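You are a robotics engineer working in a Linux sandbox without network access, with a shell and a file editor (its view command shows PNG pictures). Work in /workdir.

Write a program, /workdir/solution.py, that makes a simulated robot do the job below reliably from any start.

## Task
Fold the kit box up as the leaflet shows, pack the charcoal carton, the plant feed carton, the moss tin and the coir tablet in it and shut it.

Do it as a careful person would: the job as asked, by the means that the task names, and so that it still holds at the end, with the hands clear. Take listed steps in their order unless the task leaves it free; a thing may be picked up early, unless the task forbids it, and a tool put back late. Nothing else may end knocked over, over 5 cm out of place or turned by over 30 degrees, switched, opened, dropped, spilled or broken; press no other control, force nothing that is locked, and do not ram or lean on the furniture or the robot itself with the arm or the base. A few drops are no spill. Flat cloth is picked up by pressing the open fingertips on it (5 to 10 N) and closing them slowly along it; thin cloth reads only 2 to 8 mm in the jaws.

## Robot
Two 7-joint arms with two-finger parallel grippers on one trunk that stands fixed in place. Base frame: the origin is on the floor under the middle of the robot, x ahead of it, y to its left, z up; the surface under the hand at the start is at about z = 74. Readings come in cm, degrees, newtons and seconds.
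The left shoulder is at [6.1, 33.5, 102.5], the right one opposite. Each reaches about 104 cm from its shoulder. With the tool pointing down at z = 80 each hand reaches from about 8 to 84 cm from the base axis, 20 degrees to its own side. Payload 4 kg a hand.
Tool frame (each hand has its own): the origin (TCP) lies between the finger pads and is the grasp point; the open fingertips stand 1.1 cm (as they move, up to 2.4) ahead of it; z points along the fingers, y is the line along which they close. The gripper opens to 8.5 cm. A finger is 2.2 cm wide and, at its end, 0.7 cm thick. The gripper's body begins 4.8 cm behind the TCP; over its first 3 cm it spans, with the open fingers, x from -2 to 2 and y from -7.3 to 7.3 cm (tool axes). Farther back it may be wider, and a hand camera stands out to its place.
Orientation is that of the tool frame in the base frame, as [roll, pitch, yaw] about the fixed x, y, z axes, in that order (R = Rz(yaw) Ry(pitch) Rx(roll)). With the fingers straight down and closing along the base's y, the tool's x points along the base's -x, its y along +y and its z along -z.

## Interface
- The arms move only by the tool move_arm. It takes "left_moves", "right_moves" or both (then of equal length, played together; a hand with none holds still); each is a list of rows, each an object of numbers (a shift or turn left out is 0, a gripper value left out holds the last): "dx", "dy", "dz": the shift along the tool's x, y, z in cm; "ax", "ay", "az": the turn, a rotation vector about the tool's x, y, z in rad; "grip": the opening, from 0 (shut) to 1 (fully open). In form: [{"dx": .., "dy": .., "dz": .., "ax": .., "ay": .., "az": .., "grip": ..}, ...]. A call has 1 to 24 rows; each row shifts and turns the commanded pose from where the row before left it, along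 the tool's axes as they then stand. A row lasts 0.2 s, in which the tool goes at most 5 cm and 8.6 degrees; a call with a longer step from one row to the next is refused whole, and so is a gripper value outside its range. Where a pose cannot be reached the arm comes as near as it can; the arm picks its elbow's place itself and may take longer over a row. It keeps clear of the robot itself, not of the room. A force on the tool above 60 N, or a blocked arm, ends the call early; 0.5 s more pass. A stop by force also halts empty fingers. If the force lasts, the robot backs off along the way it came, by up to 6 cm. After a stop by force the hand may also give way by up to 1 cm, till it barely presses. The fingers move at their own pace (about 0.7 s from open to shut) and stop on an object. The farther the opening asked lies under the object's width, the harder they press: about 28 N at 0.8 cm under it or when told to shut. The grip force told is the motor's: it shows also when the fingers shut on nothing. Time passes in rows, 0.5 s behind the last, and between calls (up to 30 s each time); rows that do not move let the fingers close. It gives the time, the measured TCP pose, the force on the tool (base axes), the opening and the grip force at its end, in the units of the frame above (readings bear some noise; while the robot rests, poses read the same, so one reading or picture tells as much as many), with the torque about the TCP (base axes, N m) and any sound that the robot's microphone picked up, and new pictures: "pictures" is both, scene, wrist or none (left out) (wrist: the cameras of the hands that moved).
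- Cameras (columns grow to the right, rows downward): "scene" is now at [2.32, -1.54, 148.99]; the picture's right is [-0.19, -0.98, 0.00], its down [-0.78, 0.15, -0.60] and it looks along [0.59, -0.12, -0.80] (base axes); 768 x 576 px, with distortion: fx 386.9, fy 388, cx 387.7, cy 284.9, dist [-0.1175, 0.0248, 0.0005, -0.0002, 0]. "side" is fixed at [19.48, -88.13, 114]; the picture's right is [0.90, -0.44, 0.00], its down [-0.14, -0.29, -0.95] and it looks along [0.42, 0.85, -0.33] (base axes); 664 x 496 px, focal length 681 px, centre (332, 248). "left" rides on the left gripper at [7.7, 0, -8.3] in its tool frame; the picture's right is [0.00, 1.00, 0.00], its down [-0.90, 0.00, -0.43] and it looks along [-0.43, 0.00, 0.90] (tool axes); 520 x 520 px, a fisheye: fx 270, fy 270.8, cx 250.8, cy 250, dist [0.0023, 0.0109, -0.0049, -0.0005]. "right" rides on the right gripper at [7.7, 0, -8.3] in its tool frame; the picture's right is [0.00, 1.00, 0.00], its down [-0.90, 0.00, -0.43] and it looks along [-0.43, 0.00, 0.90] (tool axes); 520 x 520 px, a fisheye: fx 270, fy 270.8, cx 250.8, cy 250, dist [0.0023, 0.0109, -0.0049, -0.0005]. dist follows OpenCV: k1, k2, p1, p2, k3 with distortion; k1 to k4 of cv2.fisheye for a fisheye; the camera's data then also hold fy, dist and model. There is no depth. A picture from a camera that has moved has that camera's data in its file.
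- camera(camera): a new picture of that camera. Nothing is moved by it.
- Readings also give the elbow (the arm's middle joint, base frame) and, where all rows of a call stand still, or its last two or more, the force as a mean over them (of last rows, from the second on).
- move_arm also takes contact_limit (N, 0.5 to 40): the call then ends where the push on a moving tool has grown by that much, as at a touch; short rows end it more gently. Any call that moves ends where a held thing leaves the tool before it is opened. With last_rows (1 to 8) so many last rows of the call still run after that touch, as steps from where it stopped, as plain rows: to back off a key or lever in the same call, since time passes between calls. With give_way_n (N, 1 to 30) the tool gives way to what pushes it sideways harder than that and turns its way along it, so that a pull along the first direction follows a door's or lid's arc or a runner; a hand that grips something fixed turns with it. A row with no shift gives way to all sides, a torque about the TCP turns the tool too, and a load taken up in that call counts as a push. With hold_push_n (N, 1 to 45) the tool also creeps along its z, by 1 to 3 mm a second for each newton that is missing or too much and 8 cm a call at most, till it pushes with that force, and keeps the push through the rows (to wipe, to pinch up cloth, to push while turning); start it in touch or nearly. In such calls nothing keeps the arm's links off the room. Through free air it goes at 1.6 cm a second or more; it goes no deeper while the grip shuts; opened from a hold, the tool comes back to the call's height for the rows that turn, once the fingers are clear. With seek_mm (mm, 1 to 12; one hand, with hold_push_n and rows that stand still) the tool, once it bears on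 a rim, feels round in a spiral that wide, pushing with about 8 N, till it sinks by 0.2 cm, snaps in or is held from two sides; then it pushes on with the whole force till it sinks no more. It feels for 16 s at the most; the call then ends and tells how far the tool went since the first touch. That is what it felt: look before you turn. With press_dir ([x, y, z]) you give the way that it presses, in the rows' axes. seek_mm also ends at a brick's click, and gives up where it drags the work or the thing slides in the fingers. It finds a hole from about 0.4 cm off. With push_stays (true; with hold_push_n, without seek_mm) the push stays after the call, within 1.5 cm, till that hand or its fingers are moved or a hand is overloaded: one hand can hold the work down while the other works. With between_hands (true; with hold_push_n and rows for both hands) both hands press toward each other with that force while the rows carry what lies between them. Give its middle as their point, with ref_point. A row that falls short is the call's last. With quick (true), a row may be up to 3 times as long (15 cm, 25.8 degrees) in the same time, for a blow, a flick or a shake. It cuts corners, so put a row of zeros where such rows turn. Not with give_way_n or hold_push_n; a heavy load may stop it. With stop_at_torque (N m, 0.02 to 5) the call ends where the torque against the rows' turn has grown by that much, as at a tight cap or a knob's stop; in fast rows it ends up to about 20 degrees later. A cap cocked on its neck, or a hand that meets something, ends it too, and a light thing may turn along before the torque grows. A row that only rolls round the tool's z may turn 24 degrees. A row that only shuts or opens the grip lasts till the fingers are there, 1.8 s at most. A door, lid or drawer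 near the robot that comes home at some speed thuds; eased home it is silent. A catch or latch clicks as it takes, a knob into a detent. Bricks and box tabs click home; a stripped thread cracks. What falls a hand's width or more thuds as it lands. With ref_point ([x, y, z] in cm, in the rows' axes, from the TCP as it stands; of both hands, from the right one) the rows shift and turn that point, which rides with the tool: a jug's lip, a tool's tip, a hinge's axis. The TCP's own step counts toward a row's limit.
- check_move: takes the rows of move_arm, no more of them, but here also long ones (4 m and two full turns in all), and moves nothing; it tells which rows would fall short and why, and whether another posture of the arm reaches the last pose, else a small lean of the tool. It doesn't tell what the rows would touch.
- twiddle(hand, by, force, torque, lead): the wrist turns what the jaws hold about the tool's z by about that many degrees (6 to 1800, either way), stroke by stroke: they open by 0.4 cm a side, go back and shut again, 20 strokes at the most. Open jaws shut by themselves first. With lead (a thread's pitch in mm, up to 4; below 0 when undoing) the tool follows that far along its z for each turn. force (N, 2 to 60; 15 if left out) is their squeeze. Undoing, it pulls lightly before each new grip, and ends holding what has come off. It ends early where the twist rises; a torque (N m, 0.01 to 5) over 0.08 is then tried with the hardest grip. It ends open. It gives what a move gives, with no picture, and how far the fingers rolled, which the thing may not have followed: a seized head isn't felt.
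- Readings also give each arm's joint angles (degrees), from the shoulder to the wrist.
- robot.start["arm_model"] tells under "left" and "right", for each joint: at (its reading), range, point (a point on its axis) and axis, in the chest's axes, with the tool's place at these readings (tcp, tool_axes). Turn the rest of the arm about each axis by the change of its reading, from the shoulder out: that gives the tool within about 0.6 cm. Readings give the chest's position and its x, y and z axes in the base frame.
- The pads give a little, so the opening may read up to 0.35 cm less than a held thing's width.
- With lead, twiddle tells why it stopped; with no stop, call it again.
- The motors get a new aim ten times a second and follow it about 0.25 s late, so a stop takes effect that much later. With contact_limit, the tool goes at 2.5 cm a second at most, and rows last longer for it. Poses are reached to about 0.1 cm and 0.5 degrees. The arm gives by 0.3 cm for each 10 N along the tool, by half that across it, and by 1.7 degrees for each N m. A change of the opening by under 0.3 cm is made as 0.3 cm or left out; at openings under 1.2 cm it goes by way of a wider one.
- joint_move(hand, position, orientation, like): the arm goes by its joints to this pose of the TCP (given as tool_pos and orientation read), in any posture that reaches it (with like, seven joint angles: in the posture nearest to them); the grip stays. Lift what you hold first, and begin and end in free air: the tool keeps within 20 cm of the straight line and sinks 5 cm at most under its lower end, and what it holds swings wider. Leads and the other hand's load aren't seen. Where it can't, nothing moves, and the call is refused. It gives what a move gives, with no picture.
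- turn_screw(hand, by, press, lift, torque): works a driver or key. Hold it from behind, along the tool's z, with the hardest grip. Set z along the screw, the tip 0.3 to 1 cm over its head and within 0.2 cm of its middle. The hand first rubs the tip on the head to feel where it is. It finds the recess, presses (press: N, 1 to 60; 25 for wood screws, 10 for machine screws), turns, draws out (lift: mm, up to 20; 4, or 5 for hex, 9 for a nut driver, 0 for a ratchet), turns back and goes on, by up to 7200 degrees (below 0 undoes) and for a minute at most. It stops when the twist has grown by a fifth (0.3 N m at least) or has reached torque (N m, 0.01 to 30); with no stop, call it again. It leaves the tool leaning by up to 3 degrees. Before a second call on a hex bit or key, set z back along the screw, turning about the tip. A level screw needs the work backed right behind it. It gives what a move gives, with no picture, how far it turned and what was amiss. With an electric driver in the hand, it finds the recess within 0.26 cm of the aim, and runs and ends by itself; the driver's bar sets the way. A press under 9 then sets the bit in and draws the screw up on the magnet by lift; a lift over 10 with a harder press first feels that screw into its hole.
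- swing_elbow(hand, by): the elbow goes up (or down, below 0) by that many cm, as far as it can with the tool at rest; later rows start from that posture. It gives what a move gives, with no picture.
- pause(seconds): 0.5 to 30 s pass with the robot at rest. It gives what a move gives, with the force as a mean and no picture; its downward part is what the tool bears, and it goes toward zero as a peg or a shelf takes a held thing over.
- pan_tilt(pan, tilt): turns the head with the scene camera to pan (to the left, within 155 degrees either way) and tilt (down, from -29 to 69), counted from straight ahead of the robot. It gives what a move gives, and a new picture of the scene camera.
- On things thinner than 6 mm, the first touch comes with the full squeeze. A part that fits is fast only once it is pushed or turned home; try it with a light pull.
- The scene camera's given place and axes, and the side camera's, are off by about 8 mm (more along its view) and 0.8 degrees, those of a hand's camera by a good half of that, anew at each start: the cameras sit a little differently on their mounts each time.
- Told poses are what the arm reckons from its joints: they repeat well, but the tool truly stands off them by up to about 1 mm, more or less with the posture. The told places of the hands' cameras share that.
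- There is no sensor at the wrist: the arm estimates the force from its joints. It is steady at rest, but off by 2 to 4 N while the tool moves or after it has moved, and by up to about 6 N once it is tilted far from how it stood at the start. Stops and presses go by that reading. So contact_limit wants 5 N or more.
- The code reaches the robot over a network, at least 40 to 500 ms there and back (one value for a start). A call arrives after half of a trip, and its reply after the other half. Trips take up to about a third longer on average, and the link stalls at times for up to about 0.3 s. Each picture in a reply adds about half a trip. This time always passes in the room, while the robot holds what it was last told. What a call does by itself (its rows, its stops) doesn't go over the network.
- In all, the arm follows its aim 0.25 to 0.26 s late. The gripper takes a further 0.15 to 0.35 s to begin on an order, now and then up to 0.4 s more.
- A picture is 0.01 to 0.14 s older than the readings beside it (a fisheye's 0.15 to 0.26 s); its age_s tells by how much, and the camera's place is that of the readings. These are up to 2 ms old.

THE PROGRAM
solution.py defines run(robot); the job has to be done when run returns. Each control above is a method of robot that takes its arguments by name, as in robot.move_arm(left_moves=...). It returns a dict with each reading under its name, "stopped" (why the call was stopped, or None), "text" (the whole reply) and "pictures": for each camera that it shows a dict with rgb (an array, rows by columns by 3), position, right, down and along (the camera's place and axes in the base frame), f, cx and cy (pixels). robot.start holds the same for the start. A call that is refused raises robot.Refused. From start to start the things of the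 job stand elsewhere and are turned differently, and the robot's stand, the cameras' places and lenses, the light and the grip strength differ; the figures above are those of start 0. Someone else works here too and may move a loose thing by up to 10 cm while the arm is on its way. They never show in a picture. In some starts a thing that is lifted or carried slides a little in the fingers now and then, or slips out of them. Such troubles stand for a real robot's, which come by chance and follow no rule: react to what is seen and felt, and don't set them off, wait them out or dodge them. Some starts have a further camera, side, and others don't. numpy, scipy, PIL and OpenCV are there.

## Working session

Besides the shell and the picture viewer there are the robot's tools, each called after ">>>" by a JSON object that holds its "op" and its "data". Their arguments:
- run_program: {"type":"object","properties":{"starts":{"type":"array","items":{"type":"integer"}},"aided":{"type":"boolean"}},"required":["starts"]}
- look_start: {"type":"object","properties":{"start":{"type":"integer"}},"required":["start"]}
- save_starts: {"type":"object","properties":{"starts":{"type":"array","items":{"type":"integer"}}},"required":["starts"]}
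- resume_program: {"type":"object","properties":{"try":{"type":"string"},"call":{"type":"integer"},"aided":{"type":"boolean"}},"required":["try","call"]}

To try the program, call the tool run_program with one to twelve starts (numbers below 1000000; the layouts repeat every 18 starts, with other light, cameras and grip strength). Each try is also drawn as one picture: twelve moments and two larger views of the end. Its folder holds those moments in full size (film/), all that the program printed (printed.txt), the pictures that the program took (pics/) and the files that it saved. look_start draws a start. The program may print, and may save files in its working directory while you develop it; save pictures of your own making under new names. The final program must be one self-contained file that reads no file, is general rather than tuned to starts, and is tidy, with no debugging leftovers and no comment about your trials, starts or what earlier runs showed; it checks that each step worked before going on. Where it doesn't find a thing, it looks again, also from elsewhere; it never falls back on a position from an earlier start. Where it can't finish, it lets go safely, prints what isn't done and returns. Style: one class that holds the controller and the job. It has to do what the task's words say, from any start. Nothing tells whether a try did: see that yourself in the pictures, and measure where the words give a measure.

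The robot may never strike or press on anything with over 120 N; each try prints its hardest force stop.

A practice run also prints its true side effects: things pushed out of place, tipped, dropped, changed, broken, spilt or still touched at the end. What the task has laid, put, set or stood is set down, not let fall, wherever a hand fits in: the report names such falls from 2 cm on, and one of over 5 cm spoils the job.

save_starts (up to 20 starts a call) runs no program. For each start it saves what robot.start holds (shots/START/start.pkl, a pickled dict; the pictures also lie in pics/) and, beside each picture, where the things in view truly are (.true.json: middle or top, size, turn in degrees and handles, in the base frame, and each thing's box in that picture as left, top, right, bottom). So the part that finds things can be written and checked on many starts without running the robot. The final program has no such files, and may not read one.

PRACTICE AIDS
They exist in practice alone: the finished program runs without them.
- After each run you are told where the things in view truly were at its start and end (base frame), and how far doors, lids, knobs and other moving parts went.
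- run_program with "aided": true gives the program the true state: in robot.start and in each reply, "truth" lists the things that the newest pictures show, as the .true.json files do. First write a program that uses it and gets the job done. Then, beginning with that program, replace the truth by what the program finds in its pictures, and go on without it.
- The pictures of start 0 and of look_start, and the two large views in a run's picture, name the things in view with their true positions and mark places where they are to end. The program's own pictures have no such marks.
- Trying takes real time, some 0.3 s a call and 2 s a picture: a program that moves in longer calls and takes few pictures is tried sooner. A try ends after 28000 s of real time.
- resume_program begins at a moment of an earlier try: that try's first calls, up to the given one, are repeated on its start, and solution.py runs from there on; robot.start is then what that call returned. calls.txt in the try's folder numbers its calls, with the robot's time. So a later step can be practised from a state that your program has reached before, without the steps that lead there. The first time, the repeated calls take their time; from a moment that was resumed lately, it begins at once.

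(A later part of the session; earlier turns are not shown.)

```bash
cd /workdir && for r in 022 023; do echo == $r; sed -n '/^def run/,$p' runs/${r}_start27/solution.py; done; cat runs/021_start27/log.txt | cut -c1-200 | head -170
```

```text
== 022
def run(robot):
    d=Dev(robot); d.setbox(); h='right'; d.angles()
    R0=frame([1,0,0]); g=d.plane((-1,-8.65),(0,-1),R0)
    f=lambda v,z,w=1.5: d.at([-1,v,z],R0,w)
    d.go(h,[f(-7.5,2.3,3)]*3,w=3,tag='open',pictures='scene')
    d.go(h,[f(-7.5,0.6,3)]*2,step=1,tag='down',pictures='scene')
    for w in (2.2,1.6,1.0,0):
        d.go(h,[f(-8.8+max(w,0.95)/2,0.5,max(w,0.95))]*5,w=w,tag=f'sq {w}',pictures='scene')
        say(d.r['right_gripper_force'])
    d.go(h,[d.cmd[h]]*2,tag='look',pictures='both')
    for dv in (0.5,1.0):
        d.go(h,[f(-8.33-dv,0.5,1)]*3,tag=f'push {dv}',pictures='scene')
    d.go(h,[f(-8.33,0.5,1)]*3,tag=f'back',pictures='scene')
    d.go(h,[d.cmd[h]]*4,w=3,tag='open',pictures='scene')
    p,R=d.cmd[h]; d.go(h,(p+8*UP,R),tag='up',pictures='both')
== 023
def run(robot):
    d=Dev(robot); d.setbox(); h='right'; d.angles()
    R0=frame([1,0,0])
    f=lambda v,z,w=0: d.at([-1,v,z],R0,w)
    d.go(h,[f(-8.2,7)]*4,w=0,tag='above')
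    d.go(h,[f(-8.2,5.7)]*2,step=1,tag='down',pictures='scene')
    for n in (5,10,16,24,34):
        d.push(h,[d.cmd[h]]*6,n,-UP,tag=f'press {n}',pictures='scene'); d.sync(h)
        say([l for l in d.r['text'].split('\n') if 'click' in l or 'sound' in l or 'hear' in l])
    say(d.r['text']); say(list(d.r.keys()))
    p,R=d.cmd[h]; d.go(h,(p+8*UP,R),tag='up',pictures='both')
    d.wait(3); d.go(h,d.cmd[h],pictures='scene')
PARAM 152 2.6
8s pre: L [8.02, 9.96, 20.33] w5.0 e0.04/0 Fl[0, -1, 3] R [5.71, -39.59, 20.84] w0.0 e0.02/0 Fr[0, 0, 0]
10s : L [11.98, 4.01, 10.43] w5.0 e0.12/0 Fl[-2, -1, 2] Fr[0, 0, -1]
16s pin: Fl[0, -1, -1] R [0.01, -3.98, 0.78] w0.0 e0.03/0 Fr[-1, -1, -2]
18s hold: Fl[0, -1, -1] R [-0.05, -4.06, 0.35] w0.0 e0.46/2 Fr[0, 1, 38]
19s pre: L [11.85, 4.03, 1.36] w5.0 e0.14/0 Fl[0, 0, 0] Fr[-1, 0, 41]
21s low: L [11.46, 3.91, 0.21] w5.1 e0.25/0 Fl[-1, -1, 6] Fr[0, 1, 40]
22s edge: L [10.56, 4.0, 0.19] w5.2 e0.55/1 Fl[8, -2, 2] Fr[-1, 0, 40]
24s edge: L [10.32, 4.12, 0.3] w5.3 e0.84/1 Fl[14, 1, 0] Fr[-1, 0, 40]
27s crack: L [9.4, 4.14, 2.98] w5.3 e0.77/1 Fl[12, 0, 2] Fr[-2, 0, 40]
       BW=0 FW=0 IW=-0 LFE=0 LS=0 RBE=0 RFE=0 RLW=0 RS=33 WT=-0 box [-0.2, 0.0, 0.1] y1.0 t0
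28s off: L [12.0, 4.01, 0.51] w5.0 e0.11/0 Fl[0, -1, 2] Fr[-1, 0, 40]
       BW=0 FW=0 IW=-0 LFE=0 LS=0 RBE=0 RFE=0 RLW=0 RS=12 WT=-0 box [-0.2, 0.0, 0.1] y1.0 t0
31s swing: L [5.79, 3.91, 4.21] w5.1 e0.22/1 Fl[3, -2, 2] Fr[-2, 0, 40]
34s over: L [2.76, 3.88, 2.78] w5.2 e0.62/1 Fl[4, 0, 11] Fr[-1, 0, 40]
35s over 152 142: L [2.68, 3.89, 2.39] w5.3 e0.98/1 Fl[5, 0, 13] Fr[-1, 0, 40]
       BW=0 FW=0 IW=-0 LBE=0 LFE=0 LS=0 RBE=-15 RFE=-15 RS=142 WT=-0 box [-0.2, 0.0, 0.1] y1.0 t0
37s over 152 147: L [2.57, 3.89, 2.11] w5.3 e1.18/2 Fl[6, -1, 17] Fr[-1, 0, 40]
       BW=0 FW=0 IW=-0 LBE=0 LFE=0 LS=0 RBE=-29 RFE=-29 RS=147 WT=-0 box [-0.2, 0.0, 0.1] y1.0 t0
   finger 151
46s back: L [8.27, 3.96, 2.83] w5.0 e0.10/0 Fl[0, -1, 2] Fr[-2, 0, 40]
       BW=0 FW=0 IW=-0 LFE=0 LS=0 RBE=-33 RFE=-33 RLW=0 RS=92 WT=-0 box [-0.2, 0.0, 0.1] y1.0 t0
48s : L [8.66, 4.0, 9.13] w5.0 e0.08/0 Fl[0, -2, 1] Fr[-2, 0, 40]
51s pre: L [-11.79, 3.92, 1.16] w5.0 e0.10/0 Fl[0, -1, 0] Fr[-2, 0, 40]
52s low: L [-11.61, 4.0, 0.21] w5.0 e0.25/0 Fl[-2, -1, 9] Fr[-1, 0, 40]
54s edge: L [-10.83, 4.03, 0.16] w5.2 e0.78/2 Fl[-11, -2, 10] Fr[-1, 0, 40]
56s edge: L [-10.73, 4.06, 0.15] w5.3 e0.98/2 Fl[-14, -3, 10] Fr[-1, 1, 40]
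59s crack: L [-9.86, 4.21, 2.48] w5.3 e1.01/2 Fl[-13, 1, 2] Fr[0, 1, 39]
       BW=0 FW=0 IW=-0 LBE=0 LFE=0 LLW=0 LS=28 RFE=-33 RS=92 WT=-0 box [0.1, 0.0, 0.1] y0.0 t0
60s off: L [-12.11, 3.99, 0.51] w5.0 e0.01/0 Fl[0, -1, 2] Fr[0, 1, 39]
       BW=0 FW=0 IW=-0 LBE=0 LFE=0 LLW=0 LS=8 RFE=-33 RS=92 WT=-0 box [0.1, 0.0, 0.1] y0.0 t0
63s swing: L [-5.9, 3.99, 4.07] w5.1 e0.23/1 Fl[-6, -1, 2] Fr[0, 1, 39]
66s over: L [-2.5, 3.99, 2.83] w5.2 e0.59/0 Fl[-5, -1, 12] Fr[0, 1, 39]
67s over 152 144: L [-2.22, 3.99, 2.42] w5.3 e0.85/1 Fl[-7, 1, 19] Fr[0, 2, 39]
       BW=0 FW=0 IW=-0 LBE=-26 LFE=-26 LS=146 RBE=-33 RFE=-33 RS=92 WT=-0 box [0.1, -0.1, 0.1] y0.0 t0
   finger 151
77s back: L [-8.32, 4.0, 2.89] w5.0 e0.04/0 Fl[0, -1, 0] Fr[0, 1, 39]
       BW=0 FW=0 IW=-0 LBE=-30 LFE=-30 LS=91 RBE=-33 RFE=-33 RS=92 WT=-0 box [0.1, -0.1, 0.1] y0.0 t0
78s : L [-8.72, 4.05, 9.24] w5.0 e0.09/0 Fl[0, 0, 1] Fr[0, 1, 39]
82s : L [-0.06, 14.04, 12.0] w0.0 e0.06/0 Fl[0, -1, 2] Fr[0, 1, 39]
83s unpin: Fl[0, -1, 0] R [-0.64, -4.63, 4.58] w0.0 e2.84/2 Fr[-1, 0, 0]
85s : Fl[0, -1, 0] R [0.12, -13.91, 12.13] w0.0 e0.19/0 Fr[0, -1, 1]
87s pin: L [-0.08, 2.04, 0.76] w0.0 e0.09/0 Fl[-1, -1, 2] Fr[0, -1, 1]
89s hold: L [-0.13, 2.03, 0.3] w0.0 e0.51/2 Fl[2, -3, 41] Fr[0, -1, 1]
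92s ear pre: Fl[3, -3, 41] R [-9.12, -12.54, 7.64] w5.0 e0.14/0 Fr[2, 0, 0]
93s ear down: Fl[2, -3, 41] R [-9.04, -12.51, 2.96] w5.0 e0.07/0 Fr[-1, 0, 1]
95s fork: Fl[2, -3, 41] R [-8.2, -12.6, 2.92] w0.6 e0.09/0 Fr[-2, 1, 0]
       BW=0 FW=0 IW=-0 LBE=-30 LFE=-2 LS=90 RBE=-33 RFE=-33 RS=92 WT=-0 box [0.0, 0.0, 0.1] y-1.0 t0
100s ear: Fl[2, -3, 41] R [-5.91, -4.7, 2.99] w0.6 e0.06/0 Fr[0, 0, -1]
       BW=0 FW=0 IW=-0 LBE=-30 LFE=144 LS=86 RBE=-33 RFE=-33 RS=92 WT=-0 box [-0.1, -0.0, 0.1] y-1.0 t0
110s ear back: Fl[2, -3, 40] R [-3.93, -8.61, 2.99] w0.6 e0.07/0 Fr[0, 1, 2]
112s ear off: Fl[2, -3, 41] R [-3.9, -8.63, 7.5] w2.0 e0.05/0 Fr[0, 0, 0]
       BW=0 FW=0 IW=-0 LBE=-30 LFE=84 LS=85 RBE=-33 RFE=-33 RS=92 WT=-0 box [-0.1, -0.0, 0.1] y0.0 t0
116s ear pre: Fl[2, -2, 41] R [9.07, -12.49, 7.52] w5.0 e0.04/0 Fr[-1, 1, 0]
117s ear down: Fl[2, -2, 41] R [9.05, -12.51, 3.05] w5.0 e0.07/0 Fr[-1, -1, 0]
118s fork: Fl[2, -3, 41] R [8.17, -12.66, 3.03] w0.7 e0.07/0 Fr[0, 0, -1]
       BW=0 FW=0 IW=-0 LBE=-30 LFE=84 LS=85 RBE=-33 RFE=-4 RS=92 WT=-0 box [-0.1, 0.1, 0.1] y0.0 t0
124s ear: Fl[2, -3, 41] R [5.91, -4.69, 2.97] w0.7 e0.05/1 Fr[-2, 0, 1]
       BW=0 FW=0 IW=-0 LBE=-30 LFE=84 LS=85 RBE=-33 RFE=144 RS=85 WT=-0 box [-0.1, 0.1, 0.1] y0.0 t0
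134s ear back: Fl[1, -2, 41] R [4.08, -8.7, 2.93] w0.7 e0.16/1 Fr[0, 1, 1]
136s ear off: Fl[2, -2, 41] R [3.95, -8.74, 7.44] w2.0 e0.08/0 Fr[0, 1, 1]
       BW=0 FW=0 IW=-0 LBE=-30 LFE=84 LS=85 RBE=-33 RFE=84 RS=84 WT=-0 box [-0.1, 0.1, 0.1] y0.0 t0
138s : Fl[2, -2, 41] R [0.1, -14.03, 11.89] w0.0 e0.15/0 Fr[-1, 1, 1]
139s unpin: L [-0.67, 2.12, 5.4] w0.0 e1.94/2 Fl[-1, 0, 1] Fr[-1, 0, 0]
141s : L [-0.01, 14.07, 11.9] w0.0 e0.12/0 Fl[1, -1, 0] Fr[-1, 0, 0]
143s pin: Fl[0, -2, 0] R [0.18, -2.97, 0.65] w0.0 e0.19/0 Fr[0, 1, 1]
145s hold: Fl[0, -2, 0] R [0.12, -3.04, 0.32] w0.0 e0.42/2 Fr[-2, 1, 39]
149s ear pre: L [9.07, 12.46, 7.47] w5.0 e0.07/0 Fl[0, 0, 2] Fr[-2, 1, 41]
150s ear down: L [9.09, 12.59, 3.02] w5.0 e0.07/1 Fl[-1, -1, 2] Fr[-2, 1, 40]
152s fork: L [8.18, 12.72, 3.02] w0.5 e0.11/0 Fl[1, -1, 1] Fr[-2, 1, 40]
       BW=0 FW=0 IW=-0 LFE=84 LS=85 RBE=0 RFE=84 RLW=0 RS=89 WT=-0 box [0.0, 0.0, 0.1] y0.0 t0
157s ear: L [5.85, 4.73, 3.01] w0.6 e0.04/0 Fl[0, -1, 1] Fr[-2, 1, 40]
       BW=0 FW=0 IW=-0 LBE=-30 LFE=84 LS=85 RBE=143 RFE=84 RS=86 WT=-0 box [0.0, 0.0, 0.1] y0.0 t0
166s ear back: L [3.93, 8.71, 3.07] w0.5 e0.07/0 Fl[0, -1, 1] Fr[-2, 1, 41]
168s ear off: L [3.95, 8.77, 7.61] w2.0 e0.14/0 Fl[-1, -2, 1] Fr[-2, 1, 40]
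       BW=0 FW=0 IW=-0 LBE=-30 LFE=84 LS=85 RBE=84 RFE=84 RS=86 WT=-0 box [0.0, 0.0, 0.1] y0.0 t0
172s ear pre: L [-9.08, 12.62, 7.62] w5.0 e0.16/0 Fl[1, 0, 0] Fr[-2, 1, 40]
173s ear down: L [-9.06, 12.59, 2.93] w5.0 e0.10/0 Fl[-1, -1, 2] Fr[-2, 1, 40]
175s fork: L [-8.18, 12.65, 2.97] w0.6 e0.05/0 Fl[0, -2, 0] Fr[-2, 1, 40]
       BW=0 FW=0 IW=-0 LBE=-1 LFE=84 LLW=0 LS=87 RFE=84 RS=86 WT=-0 box [0.0, 0.0, 0.1] y0.0 t0
180s ear: L [-5.89, 4.72, 2.88] w0.6 e0.13/0 Fl[0, 0, 1] Fr[-1, 1, 40]
       BW=0 FW=0 IW=-0 LBE=144 LFE=84 LS=85 RBE=84 RFE=84 RS=86 WT=-0 box [0.0, 0.0, 0.1] y0.0 t0
190s ear back: L [-3.98, 8.76, 2.99] w0.6 e0.09/0 Fl[-1, -2, 1] Fr[-2, 1, 41]
192s ear off: L [-3.9, 8.75, 7.43] w2.0 e0.09/0 Fl[-2, -1, 1] Fr[-1, 1, 40]
       BW=0 FW=0 IW=-0 LBE=85 LFE=84 LS=85 RBE=84 RFE=84 RS=86 WT=-0 box [0.0, 0.0, 0.1] y0.0 t0
194s : L [-0.03, 14.06, 11.97] w0.0 e0.06/0 Fl[-2, -2, 2] Fr[-2, 1, 40]
195s unpin: Fl[-1, -1, 1] R [-0.45, -3.59, 4.5] w0.0 e2.88/2 Fr[-1, 0, 0]
196s : Fl[-2, 0, 1] R [0.02, -14.11, 12.05] w0.0 e0.12/0 Fr[0, 0, 0]
198s pin: L [0.02, -0.37, 0.66] w0.0 e0.15/0 Fl[0, -1, 2] Fr[2, 0, -1]
200s hold: L [-0.04, -0.4, 0.29] w0.0 e0.50/1 Fl[3, -2, 38] Fr[2, 0, -1]
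203s pre: Fl[3, -2, 37] R [-6.33, -18.09, 8.27] w5.0 e0.07/0 Fr[0, 1, -1]
204s pre: Fl[3, -2, 38] R [-6.31, -18.13, 1.24] w5.0 e0.09/0 Fr[-1, 2, 2]
206s low: Fl[3, -2, 38] R [-6.13, -18.06, 0.28] w5.1 e0.22/0 Fr[0, -2, 7]
208s edge: Fl[3, -2, 38] R [-5.09, -17.95, 0.22] w5.3 e0.97/1 Fr[-9, -1, 8]
211s lift: Fl[4, -2, 39] R [-4.8, -17.49, 3.26] w5.2 e1.29/1 Fr[-9, -2, -4]
       BW=0 FW=20 IW=-1 LBE=85 LFE=84 LS=85 RBE=84 RFE=84 RS=86 WT=1 box [0.0, 0.0, 0.1] y0.0 t0
214s lift: Fl[5, -2, 39] R [-4.79, -15.91, 6.09] w5.1 e1.31/1 Fr[-9, -3, -2]
       BW=0 FW=37 IW=0 LBE=85 LFE=84 LS=85 RBE=84 RFE=84 RS=86 WT=2 box [0.0, 0.0, 0.1] y0.0 t0
217s off: Fl[4, -1, 39] R [-6.5, -17.53, 3.35] w4.9 e2.52/0 Fr[0, 0, 2] STOP stopped in row 9 (right hand): the held thing left the tool; the commanded pose is now the measured one
       BW=0 FW=16 IW=1 LBE=85 LFE=84 LS=85 RBE=84 RFE=84 RS=86 WT=1 box [0.0, 0.0, 0.1] y0.0 t0
218s up: Fl[4, -2, 40] R [-6.47, -17.56, 9.47] w4.9 e0.13/0 Fr[0, -1, -2]
221s : Fl[4, -2, 40] R [-0.94, -18.92, 11.41] w4.9 e0.07/0 Fr[-2, 0, 0]
224s raise: Fl[4, -2, 40] R [-0.97, -6.57, 10.68] w5.0 e0.12/0 Fr[0, 0, 0]
       BW=0 FW=86 IW=6 LBE=85 LFE=89 LS=85 RBE=84 RFE=89 RS=86 WT=6 box [0.0, 0.0, 0.1] y0.0 t0
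229s release: Fl[4, 0, 40] R [-1.06, -20.62, 6.89] w4.9 e0.15/0 Fr[0, 2, -1]
       BW=0 FW=45 IW=1 LBE=85 LFE=84 LS=85 RBE=84 RFE=84 RS=86 WT=1 box [0.0, 0.0, 0.1] y0.0 t0
231s B up: Fl[4, -1, 39] R [-1.02, -10.62, 6.49] w5.5 e0.12/0 Fr[0, -3, -1]
       BW=0 FW=90 IW=3 LBE=85 LFE=90 LS=85 RBE=84 RFE=90 RS=85 WT=4 box [0.0, 0.0, 0.1] y0.0 t0
234s B over: Fl[4, -1, 40] R [-0.99, -6.9, 4.16] w5.7 e0.20/1 Fr[0, -2, 4]
       BW=0 FW=91 IW=13 LBE=85 LFE=97 LS=86 RBE=84 RFE=97 RS=86 WT=67 box [0.0, 0.0, 0.1] y0.0 t0
236s V 105: Fl[4, -1, 39] R [-0.98, -6.89, 3.79] w5.2 e0.29/1 Fr[-1, -3, 5]
       BW=0 FW=91 IW=16 LBE=85 LFE=98 LS=88 RBE=84 RFE=98 RS=88 WT=78 box [0.0, 0.0, 0.1] y0.0 t0
237s V 120: Fl[4, -1, 39] R [-0.97, -6.92, 3.14] w4.3 e0.15/0 Fr[0, -1, 4]
       BW=0 FW=91 IW=21 LBE=85 LFE=93 LS=89 RBE=84 RFE=93 RS=89 WT=90 box [0.0, 0.0, 0.1] y0.0 t0
239s V 135: Fl[4, -1, 39] R [-0.98, -6.99, 2.8] w3.6 e0.29/0 Fr[-2, 1, 3]
       BW=0 FW=90 IW=26 LBE=85 LFE=91 LS=90 RBE=84 RFE=91 RS=90 WT=98 box [0.0, 0.0, 0.1] y0.0 t0
240s V 150: Fl[3, -1, 40] R [-1.02, -7.35, 2.57] w2.8 e0.32/0 Fr[2, 0, -2] STOP stopped in row 1 (right hand): the held thing left the tool; the commanded pose is now the measured one
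       BW=0 FW=90 IW=42 LBE=85 LFE=90 LS=90 RBE=84 RFE=90 RS=90 WT=98 box [0.0, 0.0, 0.1] y0.0 t0
242s V 150: Fl[4, -1, 40] R [-1.03, -7.41, 2.55] w2.8 e0.27/0 Fr[3, 1, -2] STOP stopped in row 1 (right hand): the held thing left the tool; the commanded pose is now the measured one
       BW=0 FW=88 IW=45 LBE=85 LFE=90 LS=90 RBE=84 RFE=90 RS=90 WT=96 box [0.0, 0.0, 0.1] y0.0 t0
243s V 165: Fl[4, -1, 39] R [-1.03, -7.81, 2.28] w2.0 e0.22/0 Fr[1, 0, 4]
       BW=0 FW=89 IW=62 LBE=85 LFE=90 LS=90 RBE=84 RFE=90 RS=90 WT=97 box [0.0, 0.0, 0.1] y0.0 t0
245s V 180: Fl[4, -1, 40] R [-1.04, -7.83, 2.35] w2.0 e0.59/1 Fr[0, 5, 6]
       BW=0 FW=89 IW=62 LBE=85 LFE=90 LS=90 RBE=84 RFE=90 RS=90 WT=97 box [0.0, 0.0, 0.1] y0.0 t0
246s squeeze: Fl[4, -1, 39] R [-1.04, -7.85, 2.35] w2.0 e0.59/1 Fr[-1, 4, 5]
       BW=0 FW=89 IW=63 LBE=85 LFE=90 LS=90 RBE=84 RFE=90 RS=90 WT=96 box [0.0, 0.0, 0.1] y0.0 t0
252s open: Fl[3, -1, 40] R [-1.07, -7.8, 2.58] w3.0 e0.73/1 Fr[0, 0, 1]
       BW=0 FW=88 IW=54 LBE=85 LFE=90 LS=90 RBE=84 RFE=90 RS=90 WT=93 box [0.0, 0.0, 0.1] y0.0 t0
253s up: Fl[3, -1, 39] R [-1.0, -8.41, 10.07] w3.0 e0.07/0 Fr[0, 0, 0]
       BW=0 FW=52 IW=36 LBE=85 LFE=88 LS=90 RBE=84 RFE=88 RS=90 WT=56 box [0.0, 0.0, 0.1] y0.0 t0
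```

View /workdir/start0/pics/000_scene.png

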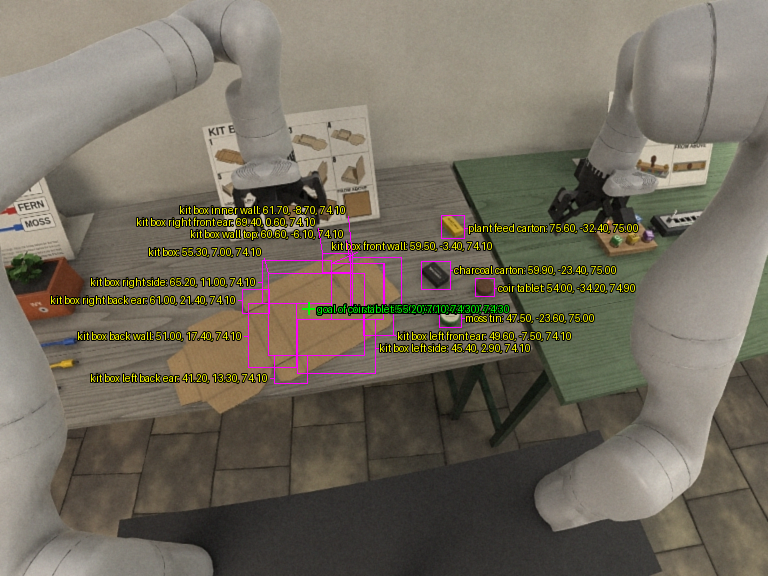

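```bash
cd /workdir && cat runs/022_start27/log.txt | cut -c1-200 | head -40; cat runs/027_start27/log.txt | cut -c1-200 | head -90; sed -n '/^def run/,$p' runs/025_start27/solution.py runs/026_start27/solution.py | head -20; cat runs/027_start27/printed.txt
```

```text
       BW=0 FW=89 IW=62 LBE=85 LFE=90 LS=90 RBE=84 RFE=90 RS=90 WT=97 box [0.0, 0.0, 0.1] y0.0 t0
245s open: Fl[3, -1, 40] R [-0.98, -7.57, 2.16] w3.1 e0.16/0 Fr[-1, 1, 3]
       BW=0 FW=88 IW=51 LBE=85 LFE=90 LS=90 RBE=84 RFE=90 RS=90 WT=96 box [0.0, 0.0, 0.1] y0.0 t0
246s down: Fl[3, -1, 39] R [-0.9, -7.66, 0.45] w3.1 e0.24/0 Fr[0, 3, 4]
       BW=0 FW=89 IW=62 LBE=85 LFE=90 LS=90 RBE=84 RFE=90 RS=90 WT=97 box [0.0, 0.0, 0.1] y0.0 t0
248s sq 2.2: Fl[3, -1, 40] R [-0.92, -7.48, 0.38] w2.6 e0.26/1 Fr[2, 7, 2]
       BW=0 FW=89 IW=66 LBE=85 LFE=90 LS=90 RBE=84 RFE=90 RS=90 WT=94 box [0.0, 0.0, 0.1] y0.0 t0
10.9
250s sq 1.6: Fl[3, -1, 39] R [-0.92, -7.83, 0.43] w1.9 e0.19/0 Fr[2, 7, 2]
       BW=0 FW=89 IW=91 LBE=85 LFE=90 LS=90 RBE=84 RFE=90 RS=90 WT=78 box [0.0, 0.0, 0.1] y0.0 t0
10.0
252s sq 1.0: Fl[2, -2, 39] R [-0.94, -8.24, 0.47] w1.1 e0.09/0 Fr[1, 5, 2]
       BW=0 FW=90 IW=108 LBE=85 LFE=90 LS=90 RBE=84 RFE=90 RS=90 WT=70 box [0.0, 0.0, 0.1] y0.0 t0
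3.1
254s sq 0: Fl[3, -1, 40] R [-0.94, -8.33, 0.47] w0.9 e0.06/0 Fr[1, 4, 2]
       BW=0 FW=90 IW=109 LBE=85 LFE=90 LS=90 RBE=84 RFE=90 RS=90 WT=71 box [0.0, 0.0, 0.1] y0.0 t0
20.1
256s look: Fl[2, -1, 40] R [-0.94, -8.33, 0.47] w0.9 e0.06/0 Fr[1, 4, 1]
       BW=0 FW=90 IW=108 LBE=85 LFE=90 LS=90 RBE=84 RFE=90 RS=90 WT=72 box [0.0, 0.0, 0.1] y0.0 t0
257s push 0.5: Fl[3, -2, 40] R [-0.94, -8.34, 0.47] w0.9 e0.49/0 Fr[2, 11, 0]
       BW=0 FW=90 IW=108 LBE=85 LFE=90 LS=90 RBE=84 RFE=90 RS=90 WT=72 box [0.0, 0.0, 0.1] y0.0 t0
258s push 1.0: Fl[2, -2, 40] R [-1.0, -8.41, 0.45] w0.9 e0.90/1 Fr[4, 18, -1]
       BW=0 FW=90 IW=108 LBE=85 LFE=90 LS=90 RBE=84 RFE=90 RS=90 WT=72 box [-0.1, -0.1, 0.1] y0.0 t0
260s back: Fl[2, -2, 40] R [-1.01, -8.42, 0.44] w0.9 e0.11/0 Fr[1, 4, 4]
       BW=0 FW=90 IW=107 LBE=85 LFE=90 LS=90 RBE=84 RFE=90 RS=90 WT=73 box [-0.1, -0.1, 0.1] y0.0 t0
262s open: Fl[2, -2, 40] R [-1.02, -8.49, 0.33] w3.0 e0.29/0 Fr[1, 0, 0]
       BW=0 FW=90 IW=102 LBE=85 LFE=90 LS=90 RBE=84 RFE=90 RS=90 WT=76 box [-0.1, -0.1, 0.1] y0.0 t0
263s up: Fl[2, -2, 39] R [-0.94, -8.42, 8.38] w3.0 e0.23/0 Fr[2, 0, 0]
       BW=0 FW=90 IW=102 LBE=85 LFE=90 LS=90 RBE=84 RFE=90 RS=90 WT=77 box [-0.1, -0.1, 0.1] y0.0 t0
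       BW=30 IW=88 LBE=84 LLW=92 LS=90 LID=0 LF=70 RBE=84 RLW=96 RS=90 box [0.0, 1.2, 4.4] y0.0 t30
419s : L [0.03, 40.02, 21.91] w0.0 e0.10/0 Fl[0, -3, 1] Fr[-2, 1, 33]
423s lid up: Fl[-1, -2, 0] R [-0.37, 4.46, 11.36] w0.0 e3.03/2 Fr[0, 0, -2]
       BW=30 FW=90 IW=88 LBE=84 LFE=90 LS=90 RBE=84 RFE=90 RS=90 WT=92 box [-0.2, -0.7, 0.1] y0.0 t0
425s R top: Fl[-1, -2, 1] R [0.03, -7.76, 6.18] w0.0 e0.06/0 Fr[-1, 0, -1]
427s hold: Fl[-1, -2, 2] R [-0.04, -7.91, 5.66] w0.0 e0.55/1 Fr[1, 1, 15]
431s : L [0.08, 33.34, 8.27] w3.6 e0.08/0 Fl[-1, -1, 4] Fr[1, 1, 15]
434s push up: L [-0.07, 9.27, 5.68] w3.6 e0.11/0 Fl[-3, 1, 4] Fr[1, 1, 16]
436s cup (118, 2.6): L [-0.05, 8.46, 5.64] w4.1 e0.33/0 Fl[-1, 6, 4] Fr[1, -1, 16]
438s cup (128, 4.5): L [-0.0, 7.52, 6.22] w6.1 e0.17/1 Fl[-1, 3, 4] Fr[1, -3, 15]
439s cup (138, 6): L [-0.06, 6.71, 6.54] w7.6 e0.16/0 Fl[-2, 2, 2] Fr[1, -3, 16]
440s cup (148, 7): L [-0.04, 5.84, 6.4] w8.1 e0.08/0 Fl[-1, 1, 2] Fr[2, -1, 16]
441s cup (160, 7.3, 0.3): L [-0.07, 5.44, 5.82] w8.2 e0.11/0 Fl[-2, 2, 6] Fr[3, 0, 16]
       BW=90 FW=89 IW=87 LBE=90 LFE=90 LID=68 LF=69 RBE=90 RFE=90 WT=92 box [0.0, -0.1, 0.1] y0.0 t0
444s R out: Fl[-1, -1, 2] R [-0.26, -13.05, 6.0] w0.0 e0.93/1 Fr[1, 0, -2]
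       BW=90 FW=89 IW=87 LBE=90 LFE=90 LLW=92 LID=69 LF=65 RBE=90 WT=92 box [0.0, -0.6, 0.1] y-1.0 t0
448s flap in: Fl[-1, 2, 3] R [0.04, -6.39, 8.41] w0.0 e0.19/0 Fr[1, -4, -2]
       BW=86 FW=89 IW=87 LBE=89 LFE=90 LID=75 LF=118 RBE=89 RLW=96 WT=92 box [0.0, -0.1, 0.1] y-1.0 t0
450s tuck: L [-0.01, 5.25, 5.25] w8.2 e0.07/0 Fl[-2, 1, 4] R [-0.01, -7.1, 6.39] w0.0 e0.10/0 Fr[-1, -2, -1]
       BW=87 FW=89 IW=87 LBE=89 LID=81 LF=107 RBE=89 RFE=90 RLW=96 WT=92 box [0.0, 0.0, 0.1] y-1.0 t0
451s tuck: L [0.01, 5.19, 5.17] w8.3 e0.13/1 Fl[-1, 2, 5] R [-0.07, -7.38, 6.35] w0.0 e0.08/0 Fr[-1, -2, -2]
       BW=87 FW=89 IW=87 LBE=89 LID=84 LF=98 RBE=89 RFE=90 RLW=96 WT=92 box [0.0, 0.0, 0.1] y-1.0 t0
454s R over: Fl[-1, 0, 1] R [-0.0, -4.96, 10.38] w0.0 e0.04/0 Fr[-1, 0, 0]
       BW=87 FW=89 IW=87 LBE=89 LLW=92 LID=86 LF=91 RBE=89 RLW=96 WT=92 box [0.0, -0.5, 0.1] y-1.0 t0
458s press: Fl[-1, -1, 0] R [0.01, -5.06, 5.4] w0.0 e0.07/0 Fr[0, 1, 0]
       BW=88 FW=89 IW=87 LBE=89 LID=94 LF=86 RBE=89 RFE=90 RLW=96 WT=92 box [0.0, -0.5, 0.1] y-1.0 t0
468s L off: L [-0.03, 13.09, 16.0] w8.3 e0.09/0 Fl[0, -1, 2] Fr[0, 1, 0]
       FW=89 IW=87 LLW=92 LS=90 LID=94 LF=86 RFE=90 RLW=96 RS=90 WT=92 box [0.0, -0.5, 0.1] y-1.0 t0
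470s R off: Fl[0, -1, 2] R [-0.04, -5.07, 7.39] w0.0 e0.08/0 Fr[-2, 0, -1]
       FW=89 IW=87 LLW=92 LS=90 LID=94 LF=86 RFE=90 RLW=96 RS=90 WT=92 box [0.0, -0.5, 0.1] y-1.0 t0
471s R off: Fl[0, -1, 1] R [0.07, -7.99, 14.49] w0.0 e0.16/0 Fr[-1, 0, -2]
       BW=88 FW=89 IW=87 LBE=89 LID=94 LF=86 RBE=89 RFE=90 RLW=96 WT=92 box [0.0, -0.5, 0.1] y-1.0 t0
481s : Fl[0, -1, 1] R [-0.02, -8.01, 14.39] w0.0 e0.05/0 Fr[-1, 0, -2]
       BW=88 FW=89 IW=87 LBE=89 LID=94 LF=86 RBE=89 RFE=90 RLW=96 WT=92 box [0.0, -0.5, 0.1] y-1.0 t0
491s : Fl[0, -1, 1] R [-0.02, -8.01, 14.39] w0.0 e0.05/0 Fr[-1, 0, -2]
       BW=88 FW=89 IW=87 LBE=89 LID=94 LF=86 RBE=89 RFE=90 RLW=96 WT=92 box [0.0, -0.5, 0.1] y-1.0 t0
501s : Fl[0, 0, 1] R [-0.02, -8.01, 14.39] w0.0 e0.05/0 Fr[-1, 0, -2]
       BW=88 FW=89 IW=87 LBE=89 LID=94 LF=86 RBE=89 RFE=90 RLW=96 WT=92 box [0.0, -0.5, 0.1] y-1.0 t0
def run(robot):
    d=Dev(robot); d.setbox(); d.angles(); d.grip['right']=0; wing2(d,1,33,100); flapfold(d,33,122); shut(d,32)
import numpy as np
from scipy.spatial.transform import Rotation as Rot
LOG=open('log.txt','w')
def say(*a): print(*a,file=LOG,flush=True)
UP=np.array([0,0,1.])
def unit(v):
    v=np.asarray(v,float); return v/np.linalg.norm(v)
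def tip_ahead(w):
    return 1.1+np.sqrt(5.75**2-(3.7-(8.54-w)/2)**2)-4.4
def frame(x,z=(0,0,-1)):
    z=unit(z); x=np.asarray(x,float); x=unit(x-z*(x@z))
    return np.column_stack([x,np.cross(z,x),z])
def rot(axis,deg):
    return Rot.from_rotvec(unit(axis)*np.radians(deg)).as_matrix()
def split(R,h):
    z=R[:,2]; ax=np.cross(-UP,z); n=np.linalg.norm(ax)
    t=ax/n*np.arctan2(n,-z[2]) if n>1e-9 else np.zeros(3)
    x=Rot.from_rotvec(-t).apply(R[:,0]); lo=140 if h=='left' else -135
```

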